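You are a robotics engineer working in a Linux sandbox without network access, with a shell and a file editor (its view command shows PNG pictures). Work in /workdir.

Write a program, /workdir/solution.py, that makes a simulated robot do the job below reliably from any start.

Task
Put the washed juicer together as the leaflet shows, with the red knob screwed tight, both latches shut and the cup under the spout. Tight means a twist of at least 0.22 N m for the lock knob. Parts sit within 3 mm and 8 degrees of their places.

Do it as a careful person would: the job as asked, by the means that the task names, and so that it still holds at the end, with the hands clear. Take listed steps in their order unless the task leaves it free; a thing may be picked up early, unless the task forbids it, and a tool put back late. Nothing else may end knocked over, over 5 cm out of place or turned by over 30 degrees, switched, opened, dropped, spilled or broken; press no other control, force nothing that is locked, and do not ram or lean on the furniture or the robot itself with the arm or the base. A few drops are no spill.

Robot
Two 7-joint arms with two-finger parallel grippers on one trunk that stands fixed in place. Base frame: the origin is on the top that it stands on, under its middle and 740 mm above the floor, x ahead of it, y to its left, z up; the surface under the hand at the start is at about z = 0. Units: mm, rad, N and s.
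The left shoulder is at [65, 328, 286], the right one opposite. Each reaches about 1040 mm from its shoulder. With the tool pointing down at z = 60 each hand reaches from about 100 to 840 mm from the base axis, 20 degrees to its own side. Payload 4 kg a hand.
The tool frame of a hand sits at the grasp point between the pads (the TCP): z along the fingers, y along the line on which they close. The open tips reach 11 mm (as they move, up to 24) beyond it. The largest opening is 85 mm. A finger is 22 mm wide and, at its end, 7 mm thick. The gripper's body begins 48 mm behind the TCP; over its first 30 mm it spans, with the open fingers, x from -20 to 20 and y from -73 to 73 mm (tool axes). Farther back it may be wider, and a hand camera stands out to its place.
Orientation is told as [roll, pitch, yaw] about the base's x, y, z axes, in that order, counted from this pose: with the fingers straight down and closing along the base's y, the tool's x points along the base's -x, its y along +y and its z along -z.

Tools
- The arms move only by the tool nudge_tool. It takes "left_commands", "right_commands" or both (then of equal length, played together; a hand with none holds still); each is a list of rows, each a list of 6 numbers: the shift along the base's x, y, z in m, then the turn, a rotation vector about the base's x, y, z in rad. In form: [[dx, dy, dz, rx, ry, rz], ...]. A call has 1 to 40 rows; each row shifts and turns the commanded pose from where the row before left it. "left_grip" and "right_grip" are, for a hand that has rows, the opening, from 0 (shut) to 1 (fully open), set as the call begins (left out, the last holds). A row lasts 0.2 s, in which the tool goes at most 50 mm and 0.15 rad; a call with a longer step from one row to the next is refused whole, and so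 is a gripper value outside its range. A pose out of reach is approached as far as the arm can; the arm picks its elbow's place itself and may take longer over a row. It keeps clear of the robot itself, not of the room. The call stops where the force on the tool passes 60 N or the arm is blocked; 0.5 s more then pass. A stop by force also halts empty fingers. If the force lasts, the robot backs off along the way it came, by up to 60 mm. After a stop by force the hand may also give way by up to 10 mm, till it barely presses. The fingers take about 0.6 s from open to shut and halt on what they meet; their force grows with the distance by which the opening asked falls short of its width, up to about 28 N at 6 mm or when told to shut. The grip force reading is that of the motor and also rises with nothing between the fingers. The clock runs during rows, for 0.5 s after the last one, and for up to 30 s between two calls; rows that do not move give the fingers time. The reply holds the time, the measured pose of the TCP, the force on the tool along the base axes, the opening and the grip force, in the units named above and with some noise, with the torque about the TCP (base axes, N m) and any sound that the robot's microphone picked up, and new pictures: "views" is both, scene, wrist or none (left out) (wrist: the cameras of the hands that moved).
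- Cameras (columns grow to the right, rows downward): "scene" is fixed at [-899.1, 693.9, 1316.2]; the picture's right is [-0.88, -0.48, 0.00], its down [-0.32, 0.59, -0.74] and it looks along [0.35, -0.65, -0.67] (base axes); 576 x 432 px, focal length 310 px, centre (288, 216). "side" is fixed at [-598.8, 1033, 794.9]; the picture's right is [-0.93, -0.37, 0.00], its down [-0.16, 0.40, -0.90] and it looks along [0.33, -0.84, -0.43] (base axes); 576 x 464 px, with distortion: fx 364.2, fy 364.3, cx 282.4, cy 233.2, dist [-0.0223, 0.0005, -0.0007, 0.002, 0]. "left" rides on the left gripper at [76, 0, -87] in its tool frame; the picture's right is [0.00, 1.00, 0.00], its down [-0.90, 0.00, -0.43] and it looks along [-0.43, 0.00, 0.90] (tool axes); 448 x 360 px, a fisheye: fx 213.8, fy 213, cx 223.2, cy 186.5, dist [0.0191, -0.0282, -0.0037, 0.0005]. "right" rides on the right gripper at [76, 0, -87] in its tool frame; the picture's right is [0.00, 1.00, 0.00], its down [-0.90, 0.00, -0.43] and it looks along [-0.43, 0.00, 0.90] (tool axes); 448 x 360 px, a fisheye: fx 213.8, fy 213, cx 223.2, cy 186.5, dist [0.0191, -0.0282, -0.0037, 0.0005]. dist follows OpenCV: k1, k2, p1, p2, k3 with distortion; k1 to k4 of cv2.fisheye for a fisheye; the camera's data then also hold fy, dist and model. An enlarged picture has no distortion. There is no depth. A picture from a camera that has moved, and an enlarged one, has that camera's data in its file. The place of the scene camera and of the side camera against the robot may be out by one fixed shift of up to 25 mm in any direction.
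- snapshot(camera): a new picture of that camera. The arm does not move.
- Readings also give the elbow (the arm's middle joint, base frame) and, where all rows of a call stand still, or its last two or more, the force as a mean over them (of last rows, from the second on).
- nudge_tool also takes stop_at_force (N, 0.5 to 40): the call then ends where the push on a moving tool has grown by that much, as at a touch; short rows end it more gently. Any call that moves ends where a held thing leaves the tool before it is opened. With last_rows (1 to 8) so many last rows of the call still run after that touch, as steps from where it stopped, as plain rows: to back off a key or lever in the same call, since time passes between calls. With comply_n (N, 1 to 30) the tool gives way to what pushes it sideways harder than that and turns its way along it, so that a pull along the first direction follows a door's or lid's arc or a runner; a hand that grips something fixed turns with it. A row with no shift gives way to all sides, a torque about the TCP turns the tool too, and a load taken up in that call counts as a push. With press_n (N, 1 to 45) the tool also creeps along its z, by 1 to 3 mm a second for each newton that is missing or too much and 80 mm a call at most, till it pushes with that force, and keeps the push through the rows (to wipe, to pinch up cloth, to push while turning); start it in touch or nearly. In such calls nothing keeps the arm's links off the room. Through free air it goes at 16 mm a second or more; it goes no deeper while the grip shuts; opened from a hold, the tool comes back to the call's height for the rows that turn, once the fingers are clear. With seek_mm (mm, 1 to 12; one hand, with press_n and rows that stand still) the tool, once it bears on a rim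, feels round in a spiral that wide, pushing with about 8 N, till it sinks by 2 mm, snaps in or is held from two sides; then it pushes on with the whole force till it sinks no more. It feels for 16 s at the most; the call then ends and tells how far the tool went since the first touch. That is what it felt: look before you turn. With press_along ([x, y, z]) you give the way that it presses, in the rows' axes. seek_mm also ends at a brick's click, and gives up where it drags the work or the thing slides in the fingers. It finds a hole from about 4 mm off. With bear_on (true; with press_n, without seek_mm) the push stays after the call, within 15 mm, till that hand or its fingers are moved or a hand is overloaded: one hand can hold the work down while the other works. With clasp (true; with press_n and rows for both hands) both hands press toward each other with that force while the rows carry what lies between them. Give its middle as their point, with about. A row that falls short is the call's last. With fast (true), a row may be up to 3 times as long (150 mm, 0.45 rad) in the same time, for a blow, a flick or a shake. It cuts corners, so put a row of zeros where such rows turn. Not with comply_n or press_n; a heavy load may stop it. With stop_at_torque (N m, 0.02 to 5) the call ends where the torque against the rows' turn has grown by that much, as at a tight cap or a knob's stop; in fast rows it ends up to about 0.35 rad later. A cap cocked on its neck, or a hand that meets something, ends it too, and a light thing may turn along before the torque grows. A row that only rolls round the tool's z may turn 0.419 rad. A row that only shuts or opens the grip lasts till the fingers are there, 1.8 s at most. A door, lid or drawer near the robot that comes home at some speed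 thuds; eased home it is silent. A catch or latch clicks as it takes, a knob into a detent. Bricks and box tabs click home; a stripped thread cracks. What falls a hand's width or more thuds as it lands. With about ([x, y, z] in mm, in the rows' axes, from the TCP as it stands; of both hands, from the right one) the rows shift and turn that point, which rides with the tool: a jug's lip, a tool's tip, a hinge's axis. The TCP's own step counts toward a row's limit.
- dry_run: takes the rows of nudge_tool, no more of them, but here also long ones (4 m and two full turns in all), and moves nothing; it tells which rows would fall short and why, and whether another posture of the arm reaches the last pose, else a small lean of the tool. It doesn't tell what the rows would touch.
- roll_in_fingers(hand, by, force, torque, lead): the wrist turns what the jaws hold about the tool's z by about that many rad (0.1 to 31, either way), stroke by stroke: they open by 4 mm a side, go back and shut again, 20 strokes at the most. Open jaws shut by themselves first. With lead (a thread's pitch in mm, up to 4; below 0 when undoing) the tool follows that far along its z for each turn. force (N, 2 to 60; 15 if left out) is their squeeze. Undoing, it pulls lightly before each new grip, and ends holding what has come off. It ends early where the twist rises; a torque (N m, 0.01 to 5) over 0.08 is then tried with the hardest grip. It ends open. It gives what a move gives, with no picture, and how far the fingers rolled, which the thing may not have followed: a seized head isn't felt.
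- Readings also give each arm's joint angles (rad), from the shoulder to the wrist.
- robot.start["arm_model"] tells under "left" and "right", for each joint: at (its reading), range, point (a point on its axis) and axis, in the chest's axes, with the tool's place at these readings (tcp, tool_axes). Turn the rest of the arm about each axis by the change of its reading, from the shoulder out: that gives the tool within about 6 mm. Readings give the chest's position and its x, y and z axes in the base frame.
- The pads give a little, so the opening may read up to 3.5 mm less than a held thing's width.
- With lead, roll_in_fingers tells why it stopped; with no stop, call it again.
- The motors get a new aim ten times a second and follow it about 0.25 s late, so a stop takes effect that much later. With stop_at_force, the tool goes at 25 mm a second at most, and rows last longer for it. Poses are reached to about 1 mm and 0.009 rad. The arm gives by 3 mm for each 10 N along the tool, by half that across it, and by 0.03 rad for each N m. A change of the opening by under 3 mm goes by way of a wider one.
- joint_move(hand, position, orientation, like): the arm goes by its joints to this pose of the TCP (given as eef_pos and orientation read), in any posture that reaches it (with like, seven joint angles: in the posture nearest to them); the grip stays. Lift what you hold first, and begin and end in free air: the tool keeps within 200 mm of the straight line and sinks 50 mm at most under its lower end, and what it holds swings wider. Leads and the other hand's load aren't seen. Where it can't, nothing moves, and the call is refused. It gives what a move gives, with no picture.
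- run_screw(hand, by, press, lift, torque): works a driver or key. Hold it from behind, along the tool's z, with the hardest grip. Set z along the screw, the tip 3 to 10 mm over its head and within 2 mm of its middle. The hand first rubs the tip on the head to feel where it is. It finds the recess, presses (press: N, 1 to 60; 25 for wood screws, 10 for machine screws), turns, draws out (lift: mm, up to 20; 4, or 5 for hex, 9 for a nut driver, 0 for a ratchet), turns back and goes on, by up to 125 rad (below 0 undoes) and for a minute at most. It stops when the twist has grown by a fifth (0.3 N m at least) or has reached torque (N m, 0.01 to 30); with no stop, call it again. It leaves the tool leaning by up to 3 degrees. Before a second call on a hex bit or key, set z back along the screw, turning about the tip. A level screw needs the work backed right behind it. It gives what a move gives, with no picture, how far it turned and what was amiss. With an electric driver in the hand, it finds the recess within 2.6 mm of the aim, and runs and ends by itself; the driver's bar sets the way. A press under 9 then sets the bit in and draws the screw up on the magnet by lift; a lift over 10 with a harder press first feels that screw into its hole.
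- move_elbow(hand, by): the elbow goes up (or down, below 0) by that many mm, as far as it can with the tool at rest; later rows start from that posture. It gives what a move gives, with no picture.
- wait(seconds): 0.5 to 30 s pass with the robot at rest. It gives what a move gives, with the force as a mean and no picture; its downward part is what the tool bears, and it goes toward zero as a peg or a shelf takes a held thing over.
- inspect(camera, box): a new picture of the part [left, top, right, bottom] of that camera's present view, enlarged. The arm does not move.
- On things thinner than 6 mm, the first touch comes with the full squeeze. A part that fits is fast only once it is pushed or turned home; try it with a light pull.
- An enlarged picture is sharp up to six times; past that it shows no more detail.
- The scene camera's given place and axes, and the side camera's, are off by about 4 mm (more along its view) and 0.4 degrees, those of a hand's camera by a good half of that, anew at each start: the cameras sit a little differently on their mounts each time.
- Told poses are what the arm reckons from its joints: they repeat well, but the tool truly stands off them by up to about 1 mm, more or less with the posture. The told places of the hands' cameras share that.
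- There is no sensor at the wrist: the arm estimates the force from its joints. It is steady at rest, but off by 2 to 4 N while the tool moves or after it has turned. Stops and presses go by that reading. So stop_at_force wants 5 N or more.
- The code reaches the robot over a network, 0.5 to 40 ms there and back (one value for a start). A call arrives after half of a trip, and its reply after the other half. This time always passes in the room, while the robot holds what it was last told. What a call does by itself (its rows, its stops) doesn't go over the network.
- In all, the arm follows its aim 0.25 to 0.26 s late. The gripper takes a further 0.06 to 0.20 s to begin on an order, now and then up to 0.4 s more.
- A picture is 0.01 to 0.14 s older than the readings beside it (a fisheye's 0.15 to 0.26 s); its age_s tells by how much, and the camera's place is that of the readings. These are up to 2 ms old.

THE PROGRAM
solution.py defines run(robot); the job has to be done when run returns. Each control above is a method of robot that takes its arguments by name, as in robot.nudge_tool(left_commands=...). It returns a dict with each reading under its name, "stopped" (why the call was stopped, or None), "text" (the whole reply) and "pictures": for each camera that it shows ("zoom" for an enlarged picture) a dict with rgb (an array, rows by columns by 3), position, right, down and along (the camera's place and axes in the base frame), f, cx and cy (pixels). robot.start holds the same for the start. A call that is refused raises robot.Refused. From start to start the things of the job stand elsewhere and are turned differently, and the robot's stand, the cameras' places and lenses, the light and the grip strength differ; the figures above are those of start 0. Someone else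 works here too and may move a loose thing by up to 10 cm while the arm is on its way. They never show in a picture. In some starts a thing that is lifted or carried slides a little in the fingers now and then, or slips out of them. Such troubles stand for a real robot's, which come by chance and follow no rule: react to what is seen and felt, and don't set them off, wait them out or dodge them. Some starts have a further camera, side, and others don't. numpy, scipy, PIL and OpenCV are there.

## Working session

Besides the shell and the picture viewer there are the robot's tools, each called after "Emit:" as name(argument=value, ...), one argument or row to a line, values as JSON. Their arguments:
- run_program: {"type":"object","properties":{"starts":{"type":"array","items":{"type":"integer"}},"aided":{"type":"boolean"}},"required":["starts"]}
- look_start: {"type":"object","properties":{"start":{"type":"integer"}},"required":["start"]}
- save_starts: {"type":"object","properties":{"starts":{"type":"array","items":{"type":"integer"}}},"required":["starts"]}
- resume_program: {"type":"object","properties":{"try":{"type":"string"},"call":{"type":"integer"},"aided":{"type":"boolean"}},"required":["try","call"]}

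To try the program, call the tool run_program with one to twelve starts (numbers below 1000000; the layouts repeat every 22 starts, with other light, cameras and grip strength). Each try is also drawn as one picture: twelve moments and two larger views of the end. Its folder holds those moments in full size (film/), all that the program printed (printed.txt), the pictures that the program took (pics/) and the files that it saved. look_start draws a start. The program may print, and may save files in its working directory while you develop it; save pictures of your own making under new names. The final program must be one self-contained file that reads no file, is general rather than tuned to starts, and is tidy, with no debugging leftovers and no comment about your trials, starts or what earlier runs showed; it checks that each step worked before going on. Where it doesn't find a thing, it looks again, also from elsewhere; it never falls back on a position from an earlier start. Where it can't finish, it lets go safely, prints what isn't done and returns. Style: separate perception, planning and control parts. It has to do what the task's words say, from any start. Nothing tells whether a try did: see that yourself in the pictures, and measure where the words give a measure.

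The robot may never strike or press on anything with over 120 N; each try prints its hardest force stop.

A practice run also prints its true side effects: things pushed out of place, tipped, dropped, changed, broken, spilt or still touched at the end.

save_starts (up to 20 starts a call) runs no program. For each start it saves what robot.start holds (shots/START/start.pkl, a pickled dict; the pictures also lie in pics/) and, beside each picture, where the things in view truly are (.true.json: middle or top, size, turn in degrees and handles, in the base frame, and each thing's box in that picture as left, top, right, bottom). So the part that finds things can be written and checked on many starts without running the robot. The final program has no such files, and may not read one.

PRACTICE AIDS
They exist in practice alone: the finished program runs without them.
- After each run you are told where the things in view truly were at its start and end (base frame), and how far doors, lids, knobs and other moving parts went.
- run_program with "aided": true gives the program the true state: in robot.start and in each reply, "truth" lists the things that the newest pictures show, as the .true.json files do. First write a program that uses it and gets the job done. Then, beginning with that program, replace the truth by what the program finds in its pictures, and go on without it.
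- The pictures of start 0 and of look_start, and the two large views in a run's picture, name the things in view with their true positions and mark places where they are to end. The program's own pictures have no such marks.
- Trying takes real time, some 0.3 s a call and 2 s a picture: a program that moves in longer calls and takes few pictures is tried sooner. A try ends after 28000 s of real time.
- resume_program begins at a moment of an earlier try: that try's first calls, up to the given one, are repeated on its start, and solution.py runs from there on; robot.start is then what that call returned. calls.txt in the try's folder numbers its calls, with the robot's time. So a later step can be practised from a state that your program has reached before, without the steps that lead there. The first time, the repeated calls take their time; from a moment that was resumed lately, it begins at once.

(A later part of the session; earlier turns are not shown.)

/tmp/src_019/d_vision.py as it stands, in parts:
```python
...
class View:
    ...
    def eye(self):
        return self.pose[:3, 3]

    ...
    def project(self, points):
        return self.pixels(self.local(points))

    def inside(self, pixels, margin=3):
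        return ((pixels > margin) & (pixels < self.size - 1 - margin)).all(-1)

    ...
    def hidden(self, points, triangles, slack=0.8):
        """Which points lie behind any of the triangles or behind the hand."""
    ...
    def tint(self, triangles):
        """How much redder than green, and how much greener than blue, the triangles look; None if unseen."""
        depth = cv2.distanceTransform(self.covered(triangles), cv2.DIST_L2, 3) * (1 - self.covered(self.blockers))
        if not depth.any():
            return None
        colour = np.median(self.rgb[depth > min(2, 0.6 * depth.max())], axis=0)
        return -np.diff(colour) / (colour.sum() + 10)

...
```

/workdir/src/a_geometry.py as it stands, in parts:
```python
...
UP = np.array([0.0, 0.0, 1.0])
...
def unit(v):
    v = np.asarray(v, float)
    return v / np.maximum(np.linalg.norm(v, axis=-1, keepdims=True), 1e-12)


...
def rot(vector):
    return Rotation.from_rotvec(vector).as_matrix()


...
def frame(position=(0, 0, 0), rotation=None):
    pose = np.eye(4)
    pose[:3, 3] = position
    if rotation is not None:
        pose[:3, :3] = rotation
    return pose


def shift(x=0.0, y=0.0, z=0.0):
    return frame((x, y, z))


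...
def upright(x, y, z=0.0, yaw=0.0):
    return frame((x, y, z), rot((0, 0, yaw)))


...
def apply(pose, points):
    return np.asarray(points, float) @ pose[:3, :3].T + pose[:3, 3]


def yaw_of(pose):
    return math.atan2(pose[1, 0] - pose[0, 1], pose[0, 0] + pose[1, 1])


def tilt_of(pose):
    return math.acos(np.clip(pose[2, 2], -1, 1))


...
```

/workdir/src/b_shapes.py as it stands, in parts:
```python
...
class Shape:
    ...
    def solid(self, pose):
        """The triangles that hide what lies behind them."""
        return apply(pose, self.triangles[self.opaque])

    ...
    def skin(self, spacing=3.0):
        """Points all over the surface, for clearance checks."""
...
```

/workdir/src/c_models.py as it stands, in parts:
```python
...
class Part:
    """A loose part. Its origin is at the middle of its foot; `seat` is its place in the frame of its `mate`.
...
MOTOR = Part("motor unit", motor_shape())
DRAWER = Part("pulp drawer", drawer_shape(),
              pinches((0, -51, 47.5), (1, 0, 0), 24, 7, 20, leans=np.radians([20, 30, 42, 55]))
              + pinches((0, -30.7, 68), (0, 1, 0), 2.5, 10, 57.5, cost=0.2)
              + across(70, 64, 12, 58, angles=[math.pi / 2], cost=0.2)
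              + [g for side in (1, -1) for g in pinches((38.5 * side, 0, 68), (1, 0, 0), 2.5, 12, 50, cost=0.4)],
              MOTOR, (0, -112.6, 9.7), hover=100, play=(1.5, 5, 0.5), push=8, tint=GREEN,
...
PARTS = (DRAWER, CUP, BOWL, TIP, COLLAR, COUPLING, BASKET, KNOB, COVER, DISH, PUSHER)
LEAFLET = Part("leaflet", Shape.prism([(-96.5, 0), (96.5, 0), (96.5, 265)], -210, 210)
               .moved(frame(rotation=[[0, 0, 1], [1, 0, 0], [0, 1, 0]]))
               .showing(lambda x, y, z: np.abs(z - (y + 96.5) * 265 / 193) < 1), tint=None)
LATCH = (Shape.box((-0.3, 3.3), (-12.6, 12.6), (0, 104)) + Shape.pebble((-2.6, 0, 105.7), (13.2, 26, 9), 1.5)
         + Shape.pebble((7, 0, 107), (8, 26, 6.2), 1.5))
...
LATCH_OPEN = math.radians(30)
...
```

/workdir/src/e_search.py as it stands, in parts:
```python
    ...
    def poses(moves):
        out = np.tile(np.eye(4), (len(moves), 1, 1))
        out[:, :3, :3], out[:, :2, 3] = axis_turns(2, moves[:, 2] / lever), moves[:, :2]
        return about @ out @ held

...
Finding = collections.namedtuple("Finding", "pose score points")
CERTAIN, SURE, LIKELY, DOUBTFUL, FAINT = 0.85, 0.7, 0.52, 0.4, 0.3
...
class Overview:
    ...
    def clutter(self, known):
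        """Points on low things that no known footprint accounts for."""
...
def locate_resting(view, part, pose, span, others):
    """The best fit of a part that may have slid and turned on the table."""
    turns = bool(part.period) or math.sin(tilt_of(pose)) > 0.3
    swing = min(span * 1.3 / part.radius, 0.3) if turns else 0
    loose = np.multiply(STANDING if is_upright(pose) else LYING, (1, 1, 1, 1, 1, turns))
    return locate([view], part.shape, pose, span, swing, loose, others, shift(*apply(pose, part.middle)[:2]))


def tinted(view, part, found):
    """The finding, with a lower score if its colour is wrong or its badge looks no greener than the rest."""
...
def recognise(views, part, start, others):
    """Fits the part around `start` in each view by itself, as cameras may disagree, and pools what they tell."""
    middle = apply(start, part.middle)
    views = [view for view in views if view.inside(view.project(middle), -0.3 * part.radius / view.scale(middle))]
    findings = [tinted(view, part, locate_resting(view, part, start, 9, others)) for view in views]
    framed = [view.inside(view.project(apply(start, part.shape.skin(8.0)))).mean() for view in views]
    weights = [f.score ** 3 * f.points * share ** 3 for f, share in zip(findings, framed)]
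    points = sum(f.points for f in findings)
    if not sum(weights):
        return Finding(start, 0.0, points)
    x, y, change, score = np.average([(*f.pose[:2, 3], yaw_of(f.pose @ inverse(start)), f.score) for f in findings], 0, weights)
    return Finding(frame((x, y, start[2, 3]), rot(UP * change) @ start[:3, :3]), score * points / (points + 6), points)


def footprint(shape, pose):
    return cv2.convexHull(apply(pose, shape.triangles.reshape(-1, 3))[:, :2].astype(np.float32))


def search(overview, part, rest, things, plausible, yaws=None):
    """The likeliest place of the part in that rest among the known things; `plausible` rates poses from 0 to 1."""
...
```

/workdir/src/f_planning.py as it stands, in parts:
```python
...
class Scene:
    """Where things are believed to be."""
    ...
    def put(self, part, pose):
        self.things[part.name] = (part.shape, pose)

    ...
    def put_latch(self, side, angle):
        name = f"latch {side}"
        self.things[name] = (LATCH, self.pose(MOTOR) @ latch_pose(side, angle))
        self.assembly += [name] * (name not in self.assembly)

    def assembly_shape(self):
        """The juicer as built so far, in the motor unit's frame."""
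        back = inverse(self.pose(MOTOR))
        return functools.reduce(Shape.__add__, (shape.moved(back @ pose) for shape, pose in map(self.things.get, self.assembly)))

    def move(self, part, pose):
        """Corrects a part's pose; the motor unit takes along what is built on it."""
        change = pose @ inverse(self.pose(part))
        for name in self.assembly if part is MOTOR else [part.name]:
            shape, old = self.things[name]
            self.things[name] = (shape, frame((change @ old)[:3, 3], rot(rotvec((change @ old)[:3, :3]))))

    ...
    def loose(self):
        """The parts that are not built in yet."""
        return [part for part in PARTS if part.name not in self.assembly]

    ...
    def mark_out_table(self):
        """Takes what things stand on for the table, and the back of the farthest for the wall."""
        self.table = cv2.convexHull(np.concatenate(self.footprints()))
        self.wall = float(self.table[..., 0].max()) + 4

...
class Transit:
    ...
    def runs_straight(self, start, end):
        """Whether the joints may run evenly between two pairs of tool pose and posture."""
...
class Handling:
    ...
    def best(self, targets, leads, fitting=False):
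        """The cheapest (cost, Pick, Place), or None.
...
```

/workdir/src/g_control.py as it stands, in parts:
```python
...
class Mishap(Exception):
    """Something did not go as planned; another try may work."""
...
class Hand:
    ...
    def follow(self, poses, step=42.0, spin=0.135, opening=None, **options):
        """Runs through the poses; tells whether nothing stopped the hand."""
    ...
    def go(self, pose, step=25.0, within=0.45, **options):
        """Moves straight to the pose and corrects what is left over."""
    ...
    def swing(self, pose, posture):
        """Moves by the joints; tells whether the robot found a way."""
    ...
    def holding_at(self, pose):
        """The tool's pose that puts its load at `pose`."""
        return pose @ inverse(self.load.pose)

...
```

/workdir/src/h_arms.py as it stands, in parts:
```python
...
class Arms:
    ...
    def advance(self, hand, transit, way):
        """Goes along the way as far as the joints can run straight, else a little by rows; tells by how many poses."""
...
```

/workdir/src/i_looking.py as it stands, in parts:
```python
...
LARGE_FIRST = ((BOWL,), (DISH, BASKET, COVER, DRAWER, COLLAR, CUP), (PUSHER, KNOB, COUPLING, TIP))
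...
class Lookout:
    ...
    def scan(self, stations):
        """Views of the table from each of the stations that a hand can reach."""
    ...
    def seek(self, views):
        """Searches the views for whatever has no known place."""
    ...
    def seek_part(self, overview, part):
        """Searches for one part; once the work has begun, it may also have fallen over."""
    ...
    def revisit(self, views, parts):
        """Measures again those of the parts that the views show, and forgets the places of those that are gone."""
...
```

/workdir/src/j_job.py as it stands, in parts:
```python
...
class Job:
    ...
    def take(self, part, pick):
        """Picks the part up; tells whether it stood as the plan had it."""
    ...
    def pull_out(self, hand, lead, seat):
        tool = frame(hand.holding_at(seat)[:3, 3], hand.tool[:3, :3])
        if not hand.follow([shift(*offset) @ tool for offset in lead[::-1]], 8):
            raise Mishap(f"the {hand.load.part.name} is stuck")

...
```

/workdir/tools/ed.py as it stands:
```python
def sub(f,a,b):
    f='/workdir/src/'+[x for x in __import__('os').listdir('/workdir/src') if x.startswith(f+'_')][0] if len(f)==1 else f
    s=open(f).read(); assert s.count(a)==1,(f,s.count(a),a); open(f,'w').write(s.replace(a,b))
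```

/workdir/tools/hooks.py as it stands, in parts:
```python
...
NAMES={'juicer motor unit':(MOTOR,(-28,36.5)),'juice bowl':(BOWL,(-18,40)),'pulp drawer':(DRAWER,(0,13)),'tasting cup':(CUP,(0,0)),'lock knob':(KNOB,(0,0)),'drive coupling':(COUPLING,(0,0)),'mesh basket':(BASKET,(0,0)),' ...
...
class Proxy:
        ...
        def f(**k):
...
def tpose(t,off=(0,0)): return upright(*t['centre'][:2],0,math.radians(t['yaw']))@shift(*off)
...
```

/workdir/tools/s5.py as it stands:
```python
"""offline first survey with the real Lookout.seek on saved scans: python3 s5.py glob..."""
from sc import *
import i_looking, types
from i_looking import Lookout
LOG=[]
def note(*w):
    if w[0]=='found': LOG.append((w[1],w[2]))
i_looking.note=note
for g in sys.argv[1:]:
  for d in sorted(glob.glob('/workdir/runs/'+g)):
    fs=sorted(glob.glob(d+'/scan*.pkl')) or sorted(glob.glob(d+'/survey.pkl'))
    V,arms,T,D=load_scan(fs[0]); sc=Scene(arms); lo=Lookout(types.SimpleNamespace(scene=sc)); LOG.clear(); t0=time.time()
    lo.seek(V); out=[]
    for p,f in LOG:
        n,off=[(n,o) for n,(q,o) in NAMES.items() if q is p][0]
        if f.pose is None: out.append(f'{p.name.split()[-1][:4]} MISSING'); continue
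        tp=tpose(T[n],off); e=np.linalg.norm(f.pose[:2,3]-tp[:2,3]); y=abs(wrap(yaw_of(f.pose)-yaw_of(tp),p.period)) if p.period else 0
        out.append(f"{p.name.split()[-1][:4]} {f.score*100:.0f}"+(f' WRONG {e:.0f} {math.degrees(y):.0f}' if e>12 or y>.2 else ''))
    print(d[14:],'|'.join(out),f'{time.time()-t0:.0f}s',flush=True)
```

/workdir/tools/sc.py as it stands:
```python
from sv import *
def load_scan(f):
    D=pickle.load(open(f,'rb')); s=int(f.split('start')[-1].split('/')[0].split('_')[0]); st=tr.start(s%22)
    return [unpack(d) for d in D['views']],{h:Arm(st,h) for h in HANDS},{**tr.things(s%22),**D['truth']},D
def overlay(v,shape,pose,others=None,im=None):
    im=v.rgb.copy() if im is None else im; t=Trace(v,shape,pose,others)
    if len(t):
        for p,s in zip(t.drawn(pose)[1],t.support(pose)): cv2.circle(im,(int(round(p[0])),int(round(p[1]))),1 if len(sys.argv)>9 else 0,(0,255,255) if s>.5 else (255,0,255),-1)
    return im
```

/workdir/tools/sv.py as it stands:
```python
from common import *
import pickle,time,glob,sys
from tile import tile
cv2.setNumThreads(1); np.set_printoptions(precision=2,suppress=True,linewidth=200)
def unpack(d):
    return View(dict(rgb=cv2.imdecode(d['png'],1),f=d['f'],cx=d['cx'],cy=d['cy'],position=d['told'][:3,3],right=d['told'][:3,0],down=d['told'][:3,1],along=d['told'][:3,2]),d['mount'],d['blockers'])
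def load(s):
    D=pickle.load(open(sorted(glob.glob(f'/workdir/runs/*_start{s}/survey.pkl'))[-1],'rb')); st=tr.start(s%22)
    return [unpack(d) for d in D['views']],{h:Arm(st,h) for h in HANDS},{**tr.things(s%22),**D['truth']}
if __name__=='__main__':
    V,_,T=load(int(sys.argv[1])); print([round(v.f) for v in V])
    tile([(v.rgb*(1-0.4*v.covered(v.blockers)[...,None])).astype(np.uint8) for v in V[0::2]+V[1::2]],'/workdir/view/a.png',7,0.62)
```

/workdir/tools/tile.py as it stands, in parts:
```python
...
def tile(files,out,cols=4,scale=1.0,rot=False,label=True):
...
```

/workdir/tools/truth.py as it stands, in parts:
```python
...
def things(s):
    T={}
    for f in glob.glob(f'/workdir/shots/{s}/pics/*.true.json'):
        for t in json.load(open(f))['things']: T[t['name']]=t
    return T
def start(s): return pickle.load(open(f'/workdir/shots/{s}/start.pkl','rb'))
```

```bash
cd /workdir && cat > /tmp/e5.py <<'EOF'
import sys; sys.path.insert(0,'/workdir/tools')
from ed import sub
# pooling
sub('e','''    weights = [f.score ** 3 * f.points * share ** 3 for f, share in zip(findings, framed)]
''','''    findings = [f._replace(score=(f.score * f.points + 6 * FAINT) / (f.points + 6)) for f in findings]
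    weights = [f.score ** 3 * f.points * share ** 3 for f, share in zip(findings, framed)]
''')
sub('e','''rot(UP * change) @ start[:3, :3]), score * points / (points + 6), points)''','''rot(UP * change) @ start[:3, :3]), score, points)''')
# scene
sub('f','''    def footprints(self):
''','''    def sweep(self, part):
        """Forgets the clutter that lies where the part turns out to be."""
        outline = footprint(*self.things[part.name])
        self.clutter = self.clutter[[cv2.pointPolygonTest(outline, spot[:2].tolist(), True) < -25 for spot in self.clutter]]

    def footprints(self):
''')
# lookout
sub('i','''        self.upset = set()
''','''        self.upset, self.seen_close = set(), set()
''')
sub('i','''    def overview(self, views):
        eyes = np.array([view.eye[:2] for view in views])
        known = np.concatenate([shape.solid(pose) for shape, pose in self.scene.things.values()])
''','''    def overview(self, views, without=()):
        eyes = np.array([view.eye[:2] for view in views])
        known = np.concatenate([shape.solid(pose) for shape, pose in self.scene.all_but(without)])
''')
sub('f','''    def solids(self, about, without):
        """The triangles of the things around a spot, but for those named."""
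        return np.concatenate([shape.solid(pose) for name, (shape, pose) in self.things.items()
                               if name not in without and np.linalg.norm(pose[:2, 3] - about[:2]) < 330] + [np.zeros((0, 3, 3))])
''','''    def all_but(self, names):
        return [thing for name, thing in self.things.items() if name not in names]

    def solids(self, about, without):
        """The triangles of the things around a spot, but for those named."""
        return np.concatenate([shape.solid(pose) for shape, pose in self.all_but(without)
                               if np.linalg.norm(pose[:2, 3] - about[:2]) < 330] + [np.zeros((0, 3, 3))])
''')
sub('i','''            if fresh:
                self.revisit(fresh, scene.loose())
                self.seek(views)
''','''            if fresh:
                self.seek_juicer(views)
                self.revisit(fresh, scene.loose())
                self.seek_parts(views, LIKELY - 0.03 if len(views) > 4 else SURE - 0.08)
''')
sub('i','''    def seek(self, views):
        """Searches the views for whatever has no known place."""
        scene = self.scene
        if scene.pose(MOTOR) is None:
            found = search(self.overview(views), MOTOR, MOTOR.rests[0], scene.things.values(), lambda pose: 1.0)
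            note("found", MOTOR, found)
            if found.pose is None:
                return
            scene.put(MOTOR, found.pose)
            for side in (1, -1):
                scene.put_latch(side, LATCH_OPEN)
        for group in LARGE_FIRST:
            missing = [part for part in group if part in scene.loose() and scene.pose(part) is None]
            overview = self.overview(views) if missing else None
            for part in missing:
                self.seek_part(overview, part)
''','''    def seek_juicer(self, views):
        """Searches for the motor unit, with what is built on it, unless the views leave it where it was."""
        scene, whole, pose = self.scene, MOTOR, self.scene.pose(MOTOR)
        if pose is not None:
            whole = Part(MOTOR.name, scene.assembly_shape())
            found = recognise(views, whole, upright(*pose[:2, 3], 0, yaw_of(pose)), scene.solids(pose[:3, 3], scene.assembly))
            note("revisit", MOTOR, found)
            if found.score > DOUBTFUL or found.points < 2 * whole.radius:
                return
        found = search(self.overview(views, scene.assembly), whole, whole.rests[0], scene.all_but(scene.assembly), lambda _: 1.0)
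        note("found", MOTOR, found)
        if found.pose is not None and pose is not None:
            scene.move(MOTOR, found.pose)
        elif found.pose is not None:
            scene.put(MOTOR, found.pose)
            for side in (1, -1):
                scene.put_latch(side, LATCH_OPEN)

    def seek_parts(self, views, least):
        """Searches the views for the parts that have no known place; a finding has to score over `least`."""
        scene = self.scene
        for group in LARGE_FIRST if scene.pose(MOTOR) is not None else ():
            missing = [part for part in group if part in scene.loose() and scene.pose(part) is None]
            overview = self.overview(views) if missing else None
            for part in missing:
                self.seek_part(overview, part, least)
''')
sub('i','def seek_part(self, overview, part):','def seek_part(self, overview, part, least):')
sub('i','''        if best.pose is not None:
            scene.put(part, best.pose)
''','''        if best.pose is not None and best.score > least:
            scene.put(part, best.pose)
            scene.sweep(part)
''')
sub('i','''        return (1 - 0.2 * remote) * 0.8 ** cluttered * 0.85 ** mistakes
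''','''        return (1 - 0.2 * remote) * 0.8 ** (cluttered and part in self.seen_close) * 0.85 ** mistakes

    def doubt(self, part):
        """Gives up the belief in a part's place."""
        self.mistaken[part].append(self.scene.pose(part))
        self.scene.take(part)
''')
sub('i','''            self.mistaken[part].append(pose)
            scene.take(part)
            raise Mishap(f"the {part.name} is not where it was")
''','''            self.doubt(part)
            raise Mishap(f"the {part.name} is not where it was")
        self.seen_close.add(part)
''')
sub('j','''            self.scene.clutter = self.scene.clutter[:0]
''','''            self.scene.clutter = self.scene.clutter[:0]
            self.lookout.doubt(part)
''')
# stops at the seat
sub('g','''class Lost(Exception):''','''class Stopped(Mishap):
    """A hand met something on its way."""

    def __init__(self, hand):
        super().__init__(f"the {hand.name} hand met something")


class Lost(Exception):''')
sub('g','''                raise Mishap(f"the {self.name} hand was stopped: {self.stopped}")
        if gap''','''                raise Stopped(self)
        if gap''')
sub('g','''            raise Mishap(f"the {self.name} hand was stopped: {self.stopped}")
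''','''            raise Stopped(self)
''')
sub('j','''            if self.push_in(hand, place.lead, shift(z=part.thread) @ seat, attempt > 0):
''','''            if self.lead_in(hand, place.lead, seat) and self.push_in(hand, place.lead, seat, attempt > 0):
''')
sub('j','''    def push_in(self, hand, lead, seat, feeling):
        """Brings the load along the lead and presses it in; tells whether it went all the way."""
        part, tool = hand.load.part, hand.holding_at(seat)
        if len(lead) > 1:
            inward = -unit(lead[1] * (1, 1, 0))
            hand.go(shift(*lead[0]) @ tool, within=1.0)
            hand.go(shift(*lead[1]) @ tool, 5, stop_at_force=12)
            hand.follow([shift(*(inward * 2 + UP * lead[1, 2])) @ tool], 3, stop_at_force=10)
        else:
            inward = -UP
            hand.go(shift(z=part.mouth + 4) @ tool, 5, stop_at_force=12)
            hand.follow([shift(z=-2 if part.push else -0.7) @ tool], 2, stop_at_force=9)
''','''    def lead_in(self, hand, lead, seat):
        """Brings the load to just before its seat; tells whether it met nothing on the way."""
        part, tool = hand.load.part, hand.holding_at(seat)
        try:
            if len(lead) > 1:
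                hand.go(shift(*lead[0]) @ tool, within=1.0)
            hand.go(shift(*lead[1] if len(lead) > 1 else UP * (part.thread + part.mouth + 4)) @ tool, 5, stop_at_force=12)
        except Stopped:
            note("stopped on the lead", hand.tool[:3, 3] - tool[:3, 3], hand.force)
            return False
        return True

    def push_in(self, hand, lead, seat, feeling):
        """Presses the load into its seat, or onto the start of its thread; tells whether it went all the way."""
        part = hand.load.part
        tool = hand.holding_at(shift(z=part.thread) @ seat)
        if len(lead) > 1:
            inward = -unit(lead[1] * (1, 1, 0))
            hand.follow([shift(*(inward * 2 + UP * lead[1, 2])) @ tool], 3, stop_at_force=10)
        else:
            inward = -UP
            hand.follow([shift(z=-2 if part.push else -0.7) @ tool], 2, stop_at_force=9)
''')
sub('j','''    def pull_out(self, hand, lead, seat):
        tool = frame(hand.holding_at(seat)[:3, 3], hand.tool[:3, :3])
        if not hand.follow([shift(*offset) @ tool for offset in lead[::-1]], 8):
''','''    def pull_out(self, hand, lead, seat):
        """Takes the load back along as much of the lead as it has come."""
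        tool = frame(hand.holding_at(seat)[:3, 3], hand.tool[:3, :3])
        behind = [offset for offset in lead[:0:-1] if tool[2, 3] + offset[2] > hand.tool[2, 3] - 5] + [lead[0]]
        if not hand.follow([shift(*offset) @ tool for offset in behind], 8):
''')
# refusals
sub('h','''        while way:
            way = way[self.advance(hand, transit, way):]
''','''        self.advance(hand, transit, way or [])
''')
sub('h','''        """Goes along the way as far as the joints can run straight, else a little by rows; tells by how many poses."""
        for count in range(len(way), 0, -1):
            if transit.runs_straight((hand.tool, hand.posture), way[count - 1]) and hand.swing(*way[count - 1]):
                return count
        note("by rows")
        if not hand.follow([tool for tool, _ in way[:3]], 32, 0.11):
            raise Mishap(f"the {hand.name} hand was stopped: {hand.stopped}")
        return 3
''','''        """Goes along the way by the joints as far as they can run straight, else by rows.

        Where the robot refuses a joint move, it might make the next by a detour; so the rest goes by rows.
        """
        while way:
            count = next((k for k in range(len(way), 0, -1) if transit.runs_straight((hand.tool, hand.posture), way[k - 1])), 0)
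            if not count or not hand.swing(*way[count - 1]):
                count = len(way) if count else 3
                note("by rows", count)
                if not hand.follow([tool for tool, _ in way[:count]], 32, 0.11):
                    raise Stopped(hand)
            way = way[count:]
''')
EOF
python3 /tmp/e5.py && sed -i 's/lo.seek(V)/lo.seek_juicer(V); lo.seek_parts(V,.49)/' tools/s5.py && cd tools && export OMP_NUM_THREADS=1 OPENBLAS_NUM_THREADS=1 && (timeout 570 python3 s5.py '025_start*' '014_start*' | cut -c1-200 > /tmp/a.txt & timeout 570 python3 s5.py '023_start*' '020_start*' | cut -c1-200 > /tmp/b.txt; wait; cat /tmp/a.txt /tmp/b.txt )
```

```text
025_start101 unit 82|bowl 78|dish 78|bask 79|cove 78|draw 66|coll 88|cup 77|push 74|knob 71|coup 77|tip 70 25s
025_start102 unit 85|bowl 83|dish 72|bask 78|cove 76|draw 68|coll 85|cup 75|push 86|knob 78|coup 71|tip 84 21s
025_start103 unit 79|bowl 82|dish 70|bask 82|cove 75|draw 65|coll 84|cup 72|push 76|knob 76|coup 70|tip 79 25s
025_start105 unit 83|bowl 77|dish 68|bask 72 WRONG 4 18|cove 72|draw 58|coll 72|cup 87|push 77|knob 74|coup 71 WRONG 308 7|tip 73 27s
025_start106 unit 79|bowl 76|dish 74|bask 91|cove 74|draw 56|coll 86|cup 82|push 86|knob 74|coup 74|tip 80 22s
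025_start108 unit 85|bowl 87|dish 84|bask 84|cove 75|draw 66|coll 87|cup 84|push 80|knob 78|coup 75|tip 76 21s
025_start109 unit 79|bowl 85|dish 73|bask 86|cove 69|draw 61|coll 82|cup 84|push 74|knob 77|coup 73|tip 71 21s
025_start89 unit 81|bowl 83|dish 84|bask 85|cove 78|draw 78|coll 89|cup 83|push 79|knob 77|coup 77|tip 82 20s
025_start91 unit 73|bowl 83|dish 80|bask 80|cove 71|draw 71|coll 83|cup 74|push 74|knob 80|coup 74|tip 58 29s
025_start93 unit 79|bowl 76|dish 76|bask 73|cove 69|draw 60|coll 85|cup 79|push 84|knob 73|coup 65|tip 75 27s
025_start96 unit 86|bowl 87|dish 84|bask 64|cove 68|draw 74|coll 83|cup 80|push 79|knob 77|coup 66|tip 74 29s
025_start98 unit 84|bowl 76|dish 78|bask 82|cove 78|draw 69|coll 84|cup 90|push 78|knob 75|coup 70|tip 63 WRONG 4 176 31s
014_start0 unit 80|bowl 67|dish 77|bask 78|cove 72|draw 55|coll 83|cup 74|push 88|knob 72|coup 73|tip 71 25s
014_start14 unit 86|bowl 86|dish 77|bask 79 WRONG 5 12|cove 74|draw 67|coll 88|cup 82|push 83|knob 82|coup 75|tip 77 22s
014_start19 unit 83|bowl 88|dish 75|bask 78|cove 70|draw 74|coll 86|cup 83|push 70|knob 77|coup 70|tip 73 22s
014_start21 unit 84|bowl 80|dish 83|bask 83|cove 76|draw 65|coll 86|cup 80|push 79|knob 78|coup 76|tip 80 22s
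023_start66 unit 85|bowl 79|dish 74|bask 74|cove 72|draw 69|coll 80|cup 76|push 84|knob 73|coup 73|tip 69 33s
023_start68 unit 86|bowl 86|dish 67|bask 79|cove 71|draw 78|coll 86|cup 77|push 75|knob 78|coup 73|tip 85 22s
023_start70 unit 83|bowl 82|dish 73|bask 81|cove 72|draw 71|coll 86|cup 76|push 78|knob 77|coup 75|tip 77 20s
023_start72 unit 78|bowl 79|dish 72|bask 79|cove 74|draw 73|coll 83|cup 77|push 72|knob 79|coup 70|tip 78 20s
023_start73 unit 83|bowl 75|dish 81|bask 82|cove 78|draw 62|coll 88|cup 76|push 89|knob 74|coup 73|tip 63 35s
023_start75 unit 81|bowl 84|dish 78|bask 85|cove 78|draw 75|coll 87|cup 80|push 77|knob 79|coup 73|tip 66 30s
023_start77 unit 84|bowl 76|dish 77|bask 85|cove 80|draw 74|coll 78|cup 85|push 82|knob 79|coup 73|tip 71 20s
023_start78 unit 80|bowl 85|dish 78|bask 83|cove 79|draw 69|coll 80|cup 82|push 84|knob 80|coup 74|tip 87 21s
023_start82 unit 77|bowl 80|dish 77|bask 83|cove 72|draw 65|coll 87|cup 76|push 77|knob 78|coup 76|tip 72 20s
023_start85 unit 81|bowl 80|dish 73|bask 81|cove 73|draw 65|coll 89|cup 82|push 75|knob 78|coup 79|tip 77 22s
020_start44 unit 86|bowl 79|dish 84|bask 81|cove 76|draw 76|coll 83|cup 85|push 86|knob 72|coup 72|tip 67 29s
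020_start50 unit 82|bowl 77|dish 81|bask 73|cove 70|draw 69|coll 85|cup 82|push 76|knob 80|coup 68|tip 83 28s
020_start58 unit 77|bowl 69|dish 68|bask 74|cove 73|draw 55|coll 82|cup 79|push 79|knob 75|coup 65|tip 71 32s
020_start63 unit 79|bowl 77|dish 70|bask 76|cove 76|draw 60|coll 80|cup 82|push 72|knob 80|coup 73|tip 81 25s
020_start65 unit 85|bowl 81|dish 77|bask 80|cove 72|draw 64|coll 85|cup 81|push 82|knob 75|coup 74|tip 75 22s
```

```bash
cd /workdir && cat > /tmp/e6.py <<'EOF'
import sys; sys.path.insert(0,'/workdir/tools')
from ed import sub
sub('e','''    framed = [view.inside(view.project(apply(start, part.shape.skin(8.0)))).mean() for view in views]
    findings = [f._replace(score=(f.score * f.points + 6 * FAINT) / (f.points + 6)) for f in findings]
    weights = [f.score ** 3 * f.points * share ** 3 for f, share in zip(findings, framed)]
''','''    skin = part.shape.skin(8.0)
    samples = [apply(f.pose, skin[::len(skin) // 80 + 1]) for f in findings]
    shown = [(view.inside(view.project(spots)) & ~view.hidden(spots, others)).mean() for view, spots in zip(views, samples)]
    weights = [f.score ** 3 * f.points * share ** 3 for f, share in zip(findings, shown)]
''')
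sub('e','''    return Finding(frame((x, y, start[2, 3]), rot(UP * change) @ start[:3, :3]), score, points)''','''    trust = points / (points + 6) * min(0.5 + sum(shown), 1)
    return Finding(frame((x, y, start[2, 3]), rot(UP * change) @ start[:3, :3]), score * trust, points)''')
EOF
python3 /tmp/e6.py && grep -n "def skin" -A14 src/b_shapes.py && grep -n "def solid" -A5 src/b_shapes.py && cd tools && export OMP_NUM_THREADS=1 OPENBLAS_NUM_THREADS=1 && (timeout 570 python3 s5.py '025_start*' '014_start*' | cut -c1-200 > /tmp/a.txt & timeout 570 python3 s5.py '023_start*' '020_start*' | cut -c1-200 > /tmp/b.txt; wait; cat /tmp/a.txt /tmp/b.txt )
```

```text
145:    def skin(self, spacing=3.0):
146-        """Points all over the surface, for clearance checks."""
147-        if spacing not in self._skins:
148-            clouds = []
149-            for face in self.triangles:
150-                lengths = np.linalg.norm(np.roll(face, -1, 0) - np.roll(face, -2, 0), axis=1)
151-                apex, left, right = np.roll(face, -lengths.argmin(), 0)
152-                base = np.linspace(left, right, int(lengths.min() / spacing * 1.5) + 2)
153-                clouds.append(np.linspace(base, apex, int(lengths.max() / spacing * 1.5) + 2).reshape(-1, 3))
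154-            cloud = np.concatenate(clouds)
155-            cells = np.round(cloud / spacing).astype(np.int64) @ (1 << 40, 1 << 20, 1)
156-            self._skins[spacing] = cloud[np.unique(cells, return_index=True)[1]]
157-        return self._skins[spacing]
135:    def solid(self, pose):
136-        """The triangles that hide what lies behind them."""
137-        return apply(pose, self.triangles[self.opaque])
138-
139-    def outline(self, eye):
140-        """Indices of the edges that stand out when seen from `eye`: creases and silhouettes."""
025_start101 unit 82|bowl 78|dish 79|bask 80|cove 79|draw 66|coll 88|cup 78|push 74|knob 70|coup 78|tip 70 25s
025_start102 unit 85|bowl 83|dish 74|bask 79|cove 76|draw 68|coll 86|cup 76|push 86|knob 79|coup 71|tip 86 21s
025_start103 unit 79|bowl 83|dish 70|bask 82|cove 75|draw 65|coll 84|cup 71|push 77|knob 76|coup 71|tip 81 24s
025_start105 unit 84|bowl 77|dish 68|bask 72 WRONG 4 18|cove 72|draw 58|coll 71|cup 85|push 78|knob 75|coup 65|tip 74 33s
025_start106 unit 79|bowl 76|dish 75|bask 91|cove 74|draw 56|coll 86|cup 82|push 86|knob 73|coup 75|tip 81 23s
025_start108 unit 85|bowl 87|dish 85|bask 85|cove 75|draw 66|coll 86|cup 85|push 80|knob 78|coup 76|tip 74 23s
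025_start109 unit 79|bowl 85|dish 73|bask 85|cove 69|draw 60|coll 83|cup 84|push 73|knob 78|coup 74|tip 72 27s
025_start89 unit 82|bowl 83|dish 84|bask 85|cove 78|draw 78|coll 90|cup 83|push 79|knob 76|coup 77|tip 81 22s
025_start91 unit 73|bowl 83|dish 80|bask 80|cove 71|draw 71|coll 84|cup 73|push 74|knob 80|coup 76|tip 57 35s
025_start93 unit 79|bowl 76|dish 77|bask 73|cove 69|draw 60|coll 86|cup 80|push 84|knob 73|coup 65|tip 75 28s
025_start96 unit 86|bowl 87|dish 84|bask 64|cove 68|draw 73|coll 84|cup 81|push 79|knob 77|coup 66|tip 74 30s
025_start98 unit 84|bowl 76|dish 80|bask 82|cove 78|draw 68|coll 84|cup 90|push 79|knob 77|coup 71|tip 65 WRONG 3 176 33s
014_start0 unit 81|bowl 67|dish 79|bask 78|cove 72|draw 55|coll 83|cup 74|push 89|knob 72|coup 73|tip 72 30s
014_start14 unit 86|bowl 86|dish 79|bask 79 WRONG 5 12|cove 74|draw 67|coll 89|cup 82|push 83|knob 83|coup 76|tip 78 26s
014_start19 unit 83|bowl 88|dish 74|bask 78|cove 70|draw 74|coll 87|cup 83|push 70|knob 78|coup 71|tip 74 22s
014_start21 unit 84|bowl 79|dish 84|bask 84|cove 76|draw 64|coll 87|cup 81|push 78|knob 79|coup 76|tip 82 25s
023_start66 unit 85|bowl 79|dish 76|bask 74|cove 72|draw 69|coll 81|cup 75|push 85|knob 75|coup 73|tip 69 34s
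023_start68 unit 86|bowl 86|dish 67|bask 79|cove 71|draw 78|coll 86|cup 77|push 75|knob 79|coup 73|tip 90 22s
023_start70 unit 83|bowl 82|dish 74|bask 81|cove 72|draw 71|coll 86|cup 77|push 79|knob 78|coup 76|tip 83 22s
023_start72 unit 78|bowl 80|dish 73|bask 80|cove 74|draw 73|coll 84|cup 77|push 73|knob 80|coup 70|tip 77 28s
023_start73 unit 83|bowl 75|dish 82|bask 82|cove 78|draw 62|coll 89|cup 75|push 91|knob 75|coup 73|tip 63 35s
023_start75 unit 82|bowl 84|dish 78|bask 85|cove 78|draw 75|coll 89|cup 80|push 76|knob 77|coup 73|tip 66 36s
023_start77 unit 84|bowl 76|dish 78|bask 85|cove 80|draw 74|coll 79|cup 85|push 82|knob 80|coup 73|tip 71 20s
023_start78 unit 80|bowl 85|dish 79|bask 84|cove 79|draw 68|coll 81|cup 82|push 86|knob 81|coup 74|tip 90 23s
023_start82 unit 77|bowl 81|dish 78|bask 83|cove 72|draw 65|coll 88|cup 75|push 77|knob 78|coup 77|tip 73 22s
023_start85 unit 81|bowl 80|dish 74|bask 81|cove 74|draw 65|coll 90|cup 82|push 75|knob 79|coup 79|tip 78 21s
020_start44 unit 86|bowl 79|dish 86|bask 81|cove 76|draw 75|coll 84|cup 85|push 87|knob 74|coup 72|tip 67 30s
020_start50 unit 82|bowl 77|dish 82|bask 73|cove 70|draw 69|coll 86|cup 82|push 76|knob 80|coup 69|tip 82 28s
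020_start58 unit 77|bowl 69|dish 70|bask 75|cove 73|draw 55|coll 83|cup 79|push 80|knob 76|coup 65|tip 72 42s
020_start63 unit 80|bowl 77|dish 71|bask 77|cove 77|draw 60|coll 81|cup 82|push 72|knob 81|coup 73|tip 82 23s
020_start65 unit 85|bowl 81|dish 77|bask 82|cove 72|draw 64|coll 86|cup 81|push 80|knob 75|coup 75|tip 76 27s
```

```bash
cd /workdir/tools && cat r1.py | head -40; ls ../runs/025_start103/scan*; cat > t11.py <<'EOF'
from sc import *
d='/workdir/runs/025_start103/'; ims=[]
V,arms,T,D=load_scan(d+'scan0138.pkl'); t=T['pulp drawer']; print(t); sc=Scene(arms)
for k,r in enumerate(DRAWER.rests): print(k,round(math.degrees(tilt_of(r.pose))),apply(r.pose,(0,-13,39)))
others=MOTOR.shape.solid(tpose(T['juicer motor unit'],(-28,36.5)))
best=[]
for k,r in enumerate(DRAWER.rests):
    c=apply(r.pose,(0,-13,39))
    if abs(c[2]-t['centre'][2])>3: continue
    for a in np.radians(np.arange(0,360,15)):
        p=upright(*t['centre'][:2],0,a)@shift(*-c[:2])@r.pose; f=recognise(V,DRAWER,p,others); best.append((f.score,k,a,f.pose))
best.sort(key=lambda b:-b[0]); print([b[:3] for b in best[:4]]); p=best[0][3]
def crops(V,p):
    mid=apply(p,DRAWER.middle)
    for v in V:
        if v.inside(v.project(mid),-5):
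            r=locate_resting(v,DRAWER,p,9,others); print(round(r.score,2),r.points,round(tinted(v,DRAWER,r).score,2),v.tint(DRAWER.shape.solid(r.pose)))
            c=v.project(mid).astype(int)
            for im in (v.rgb,overlay(v,DRAWER.shape,r.pose,others)):
                im=np.pad(im,((110,110),(110,110),(0,0)))[c[1]+10:c[1]+210,c[0]+10:c[0]+210]; ims.append(cv2.resize(im,None,fx=1.8,fy=1.8,interpolation=cv2.INTER_NEAREST))
crops(V,p)
V,arms,T,D=load_scan('/workdir/runs/025_start106/scan0036.pkl' if glob.glob('/workdir/runs/025_start106/scan0036.pkl') else sorted(glob.glob('/workdir/runs/025_start106/scan*'))[0]); others=others[:0]; crops(V,tpose(T['pulp drawer'],(0,13)))
tile(ims[:12],'/workdir/view/a.png',4,1)
EOF
timeout 400 python3 t11.py | cut -c1-250
```

```text
"""rest search on drop runs: python3 r1.py start scan"""
from sc import *
s=int(sys.argv[1]); f=sorted(glob.glob(f'/workdir/runs/020_start{s}/scan*.pkl'))
V,arms,T,D=load_scan(f[int(sys.argv[2])]); sc=Scene(arms); fill(sc,T)
eyes=np.array([v.eye[:2] for v in V])
for n,(p,off) in NAMES.items():
    t=T[n]
    if t['tilt']>10 : sc.take(p)
todo=[(n,p) for n,(p,o) in NAMES.items() if sc.pose(p) is None]
known=np.concatenate([sh.solid(po) for sh,po in sc.things.values()])
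O=Overview(V,(-130,eyes[:,1].min()-330),(790,eyes[:,1].max()+330),known)
for n,p in todo:
    t=T[n]; print(p.name,t['centre'],t['tilt'])
    for r in p.rests:
        t0=time.time(); b=search(O,p,r,sc.things.values(),lambda q:1.0)
        if b.pose is not None: print('   ',round(math.degrees(tilt_of(r.pose))),f'{b.score:.2f}',b.points,'off',apply(b.pose,p.middle)-t['centre'],f'{time.time()-t0:.1f}s')
../runs/025_start103/scan0037.pkl
../runs/025_start103/scan0070.pkl
../runs/025_start103/scan0103.pkl
../runs/025_start103/scan0138.pkl
../runs/025_start103/scan0174.pkl
../runs/025_start103/scan0200.pkl
{'name': 'pulp drawer', 'centre': [210.0, -411.0, 45.0], 'size': [80.0, 90.0, 78.0], 'yaw': -176.0, 'tilt': 90, 'foot_top_z': [0.0, 90.0], 'handles': [[211.0, -420.0, 79.0]], 'call': 138}
0 0 [  0. -13.  39.]
1 90 [  5.09 -10.86  39.8 ]
2 180 [ -0.   -10.86  39.  ]
3 90 [ 0.    5.09 45.  ]
4 90 [ -5.09 -10.86  39.8 ]
5 58 [  0.   -10.07  36.94]
6 138 [ 0.    4.66 41.7 ]
[(np.float64(0.7790935992910959), 3, np.float64(2.8797932657906435)), (np.float64(0.7760706839341334), 3, np.float64(3.4033920413889427)), (np.float64(0.7741105422301096), 3, np.float64(3.141592653589793)), (np.float64(0.565149897872865), 3, np.float
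0.83 244 0.82 [-0.09  0.14]
0.71 179 0.71 [-0.11  0.17]
0.56 222 0.56 [-0.1   0.13]
```

View /workdir/view/a.png

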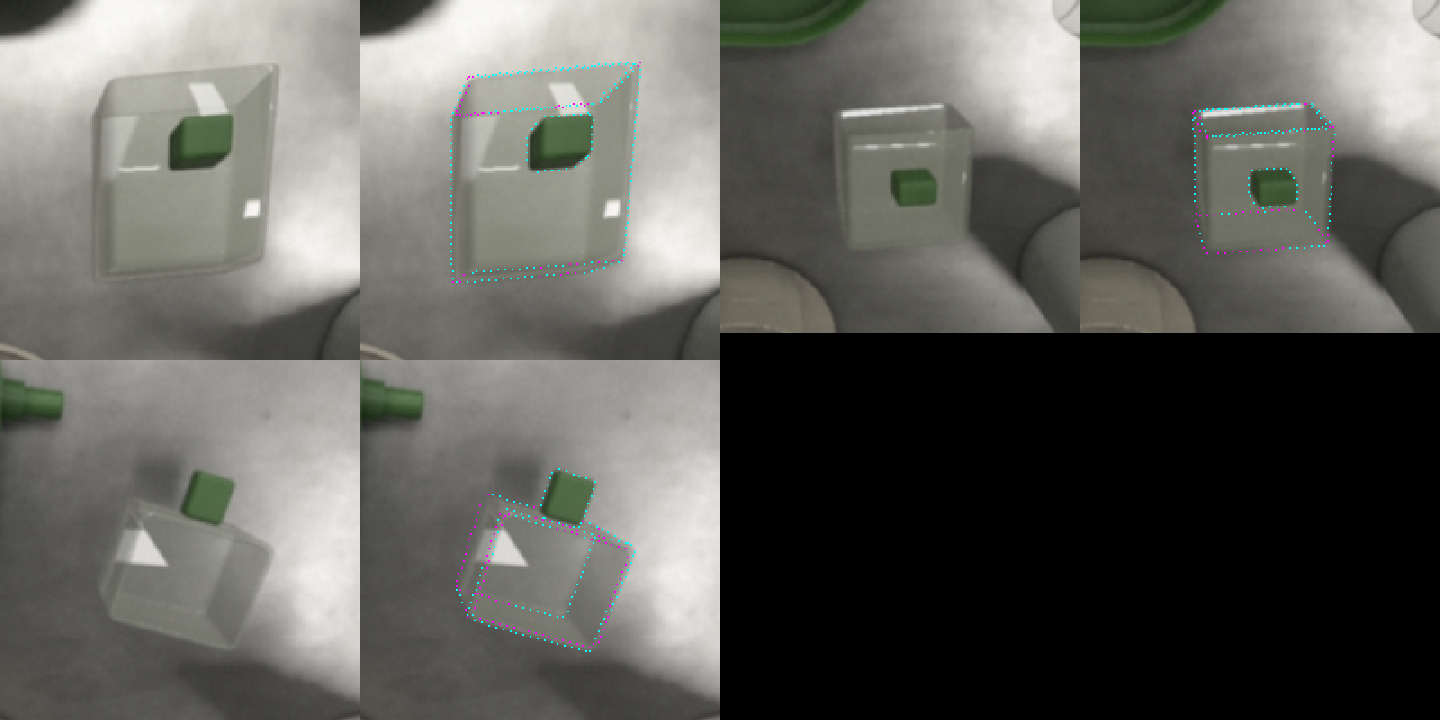

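```bash
cd /workdir/tools && cat > s6.py <<'EOF'
"""replay a later survey: python3 s6.py run scan [scan...]"""
from sc import *
import i_looking, types
from i_looking import Lookout
def note(*w):
    if w[0] in('found','revisit') and (w[2].points or w[0]=='found'):
        p,f=w[1:3]; n,off=[(n,o) for n,(q,o) in NAMES.items() if q is p][0]
        print('  ',w[0],p.name,'-' if f.pose is None else f"s{f.score:.2f} n{f.points} off{apply(f.pose,(-off[0],-off[1],T[n]['size'][2]/2))-T[n]['centre']} tilt{math.degrees(tilt_of(f.pose)):.0f}/{T[n]['tilt']}")
i_looking.note=note
views=[]
for k,s in enumerate(sys.argv[2:]):
    V,arms,T,D=load_scan(f'/workdir/runs/{sys.argv[1]}/scan{int(s):04d}.pkl'); views+=V; t0=time.time()
    if not k:
        sc=Scene(arms); lo=Lookout(types.SimpleNamespace(scene=sc)); sc.assembly=D['assembly']
        by={p.name:p.shape for p in PARTS+(MOTOR,)}
        for n,p in D['things'].items():
            if n not in sc.things: sc.things[n]=(by.get(n) or (LATCH if 'latch' in n else LEAFLET.shape),p)
        sc.mark_out_table()
    lo.seek_juicer(views); lo.revisit(V,sc.loose()); lo.seek_parts(views,.49 if len(views)>4 else .62)
    print(s,len(views),'missing',[p.name for p in sc.loose() if sc.pose(p) is None],f'{time.time()-t0:.0f}s')
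EOF
export OMP_NUM_THREADS=1 OPENBLAS_NUM_THREADS=1; timeout 400 python3 s6.py 025_start103 103 138 | cut -c1-200; timeout 100 python3 s6.py 025_start105 199 | cut -c1-200;  timeout 100 python3 s6.py 025_start103 70 | cut -c1-200
```

```text
   revisit motor unit s0.17 n1306 off[-44.73 -64.15  -0.  ] tilt0/0
   found motor unit s0.82 n1433 off[-0.39 -1.01  0.  ] tilt0/0
   revisit cup s0.85 n209 off[-0.96 -2.26  0.  ] tilt0/0
   revisit bowl s0.90 n504 off[ 0.24 -1.41 -0.5 ] tilt0/0
   revisit spout tip s0.82 n79 off[-1.32 -2.88 -0.5 ] tilt0/0
   revisit seal collar s0.82 n145 off[-0.32 -3.12 -0.5 ] tilt0/0
   revisit coupling s0.57 n87 off[-0.44 -3.5   0.  ] tilt0/0
   revisit basket s0.76 n460 off[-1.33 -0.7   0.  ] tilt0/0
   revisit lock knob s0.76 n70 off[-0.71 -1.91  0.  ] tilt0/0
   revisit cover s0.69 n222 off[-2.12 -2.46  0.  ] tilt0/0
   revisit feed dish s0.67 n262 off[-0.54 -2.11  0.  ] tilt0/0
   revisit pusher s0.85 n42 off[-1.68 -2.15  0.  ] tilt0/0
   found pulp drawer -
   found pulp drawer -
   found pulp drawer -
   found pulp drawer -
   found pulp drawer -
   found pulp drawer -
   found pulp drawer -
103 4 missing ['pulp drawer'] 28s
   revisit motor unit s0.82 n2795 off[-0.48 -0.85  0.  ] tilt0/0
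   revisit cup s0.75 n184 off[ 0.31 -1.74  0.  ] tilt0/0
   revisit bowl s0.82 n1191 off[-0.71 -0.99 -0.5 ] tilt0/0
   revisit spout tip s0.80 n88 off[-0.85 -0.69 -0.5 ] tilt0/0
   revisit seal collar s0.83 n215 off[ 0.23 -0.83 -0.5 ] tilt0/0
   revisit coupling s0.70 n222 off[0.99 0.34 0.  ] tilt0/0
   revisit basket s0.81 n535 off[-2.03  1.23  0.  ] tilt0/0
   revisit lock knob s0.78 n139 off[-0.98 -2.12  0.  ] tilt0/0
   revisit cover s0.75 n802 off[-1.64  0.48  0.  ] tilt0/0
   revisit feed dish s0.72 n480 off[-0.51  0.46  0.  ] tilt0/0
   revisit pusher s0.78 n242 off[-0.03  0.26  0.  ] tilt0/0
   found pulp drawer -
   found pulp drawer s0.53 n206 off[ 519.38 -393.39   -5.2 ] tilt90/90
   found pulp drawer -
   found pulp drawer -
   found pulp drawer -
   found pulp drawer -
   found pulp drawer -
138 20 missing [] 52s
   revisit spout tip s0.67 n76 off[-0.13 -1.12 -0.5 ] tilt0/0
   revisit seal collar s0.82 n138 off[ 0.32 -1.05 -0.5 ] tilt0/0
   revisit basket s0.71 n273 off[-0.16  1.05 -0.  ] tilt0/0
   revisit cover s0.67 n700 off[-0.71  0.49  0.  ] tilt0/0
   revisit feed dish s0.62 n232 off[0.1  0.23 0.  ] tilt0/0
   revisit pusher s0.72 n291 off[-0.33 -0.89  0.  ] tilt0/0
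   found coupling s0.63 n128 off[ 0.95 -0.75 -0.  ] tilt0/0
   found coupling -
199 4 missing [] 12s
   revisit cup s0.74 n139 off[ 0.27 -1.86  0.  ] tilt0/0
   revisit bowl s0.79 n640 off[-0.41 -1.1  -0.5 ] tilt0/0
   revisit lock knob s0.71 n52 off[-0.59 -2.38  0.  ] tilt0/0
   found pulp drawer s0.62 n490 off[-1.05 -2.37  0.  ] tilt0/0
   found pulp drawer s0.55 n397 off[ 0.17 -1.78  0.8 ] tilt90/0
   found pulp drawer s0.54 n476 off[-2.54 -2.95 -0.  ] tilt180/0
   found pulp drawer -
   found pulp drawer s0.56 n393 off[-0.75 -2.58  0.8 ] tilt90/0
   found pulp drawer -
   found pulp drawer -
70 4 missing [] 23s
```

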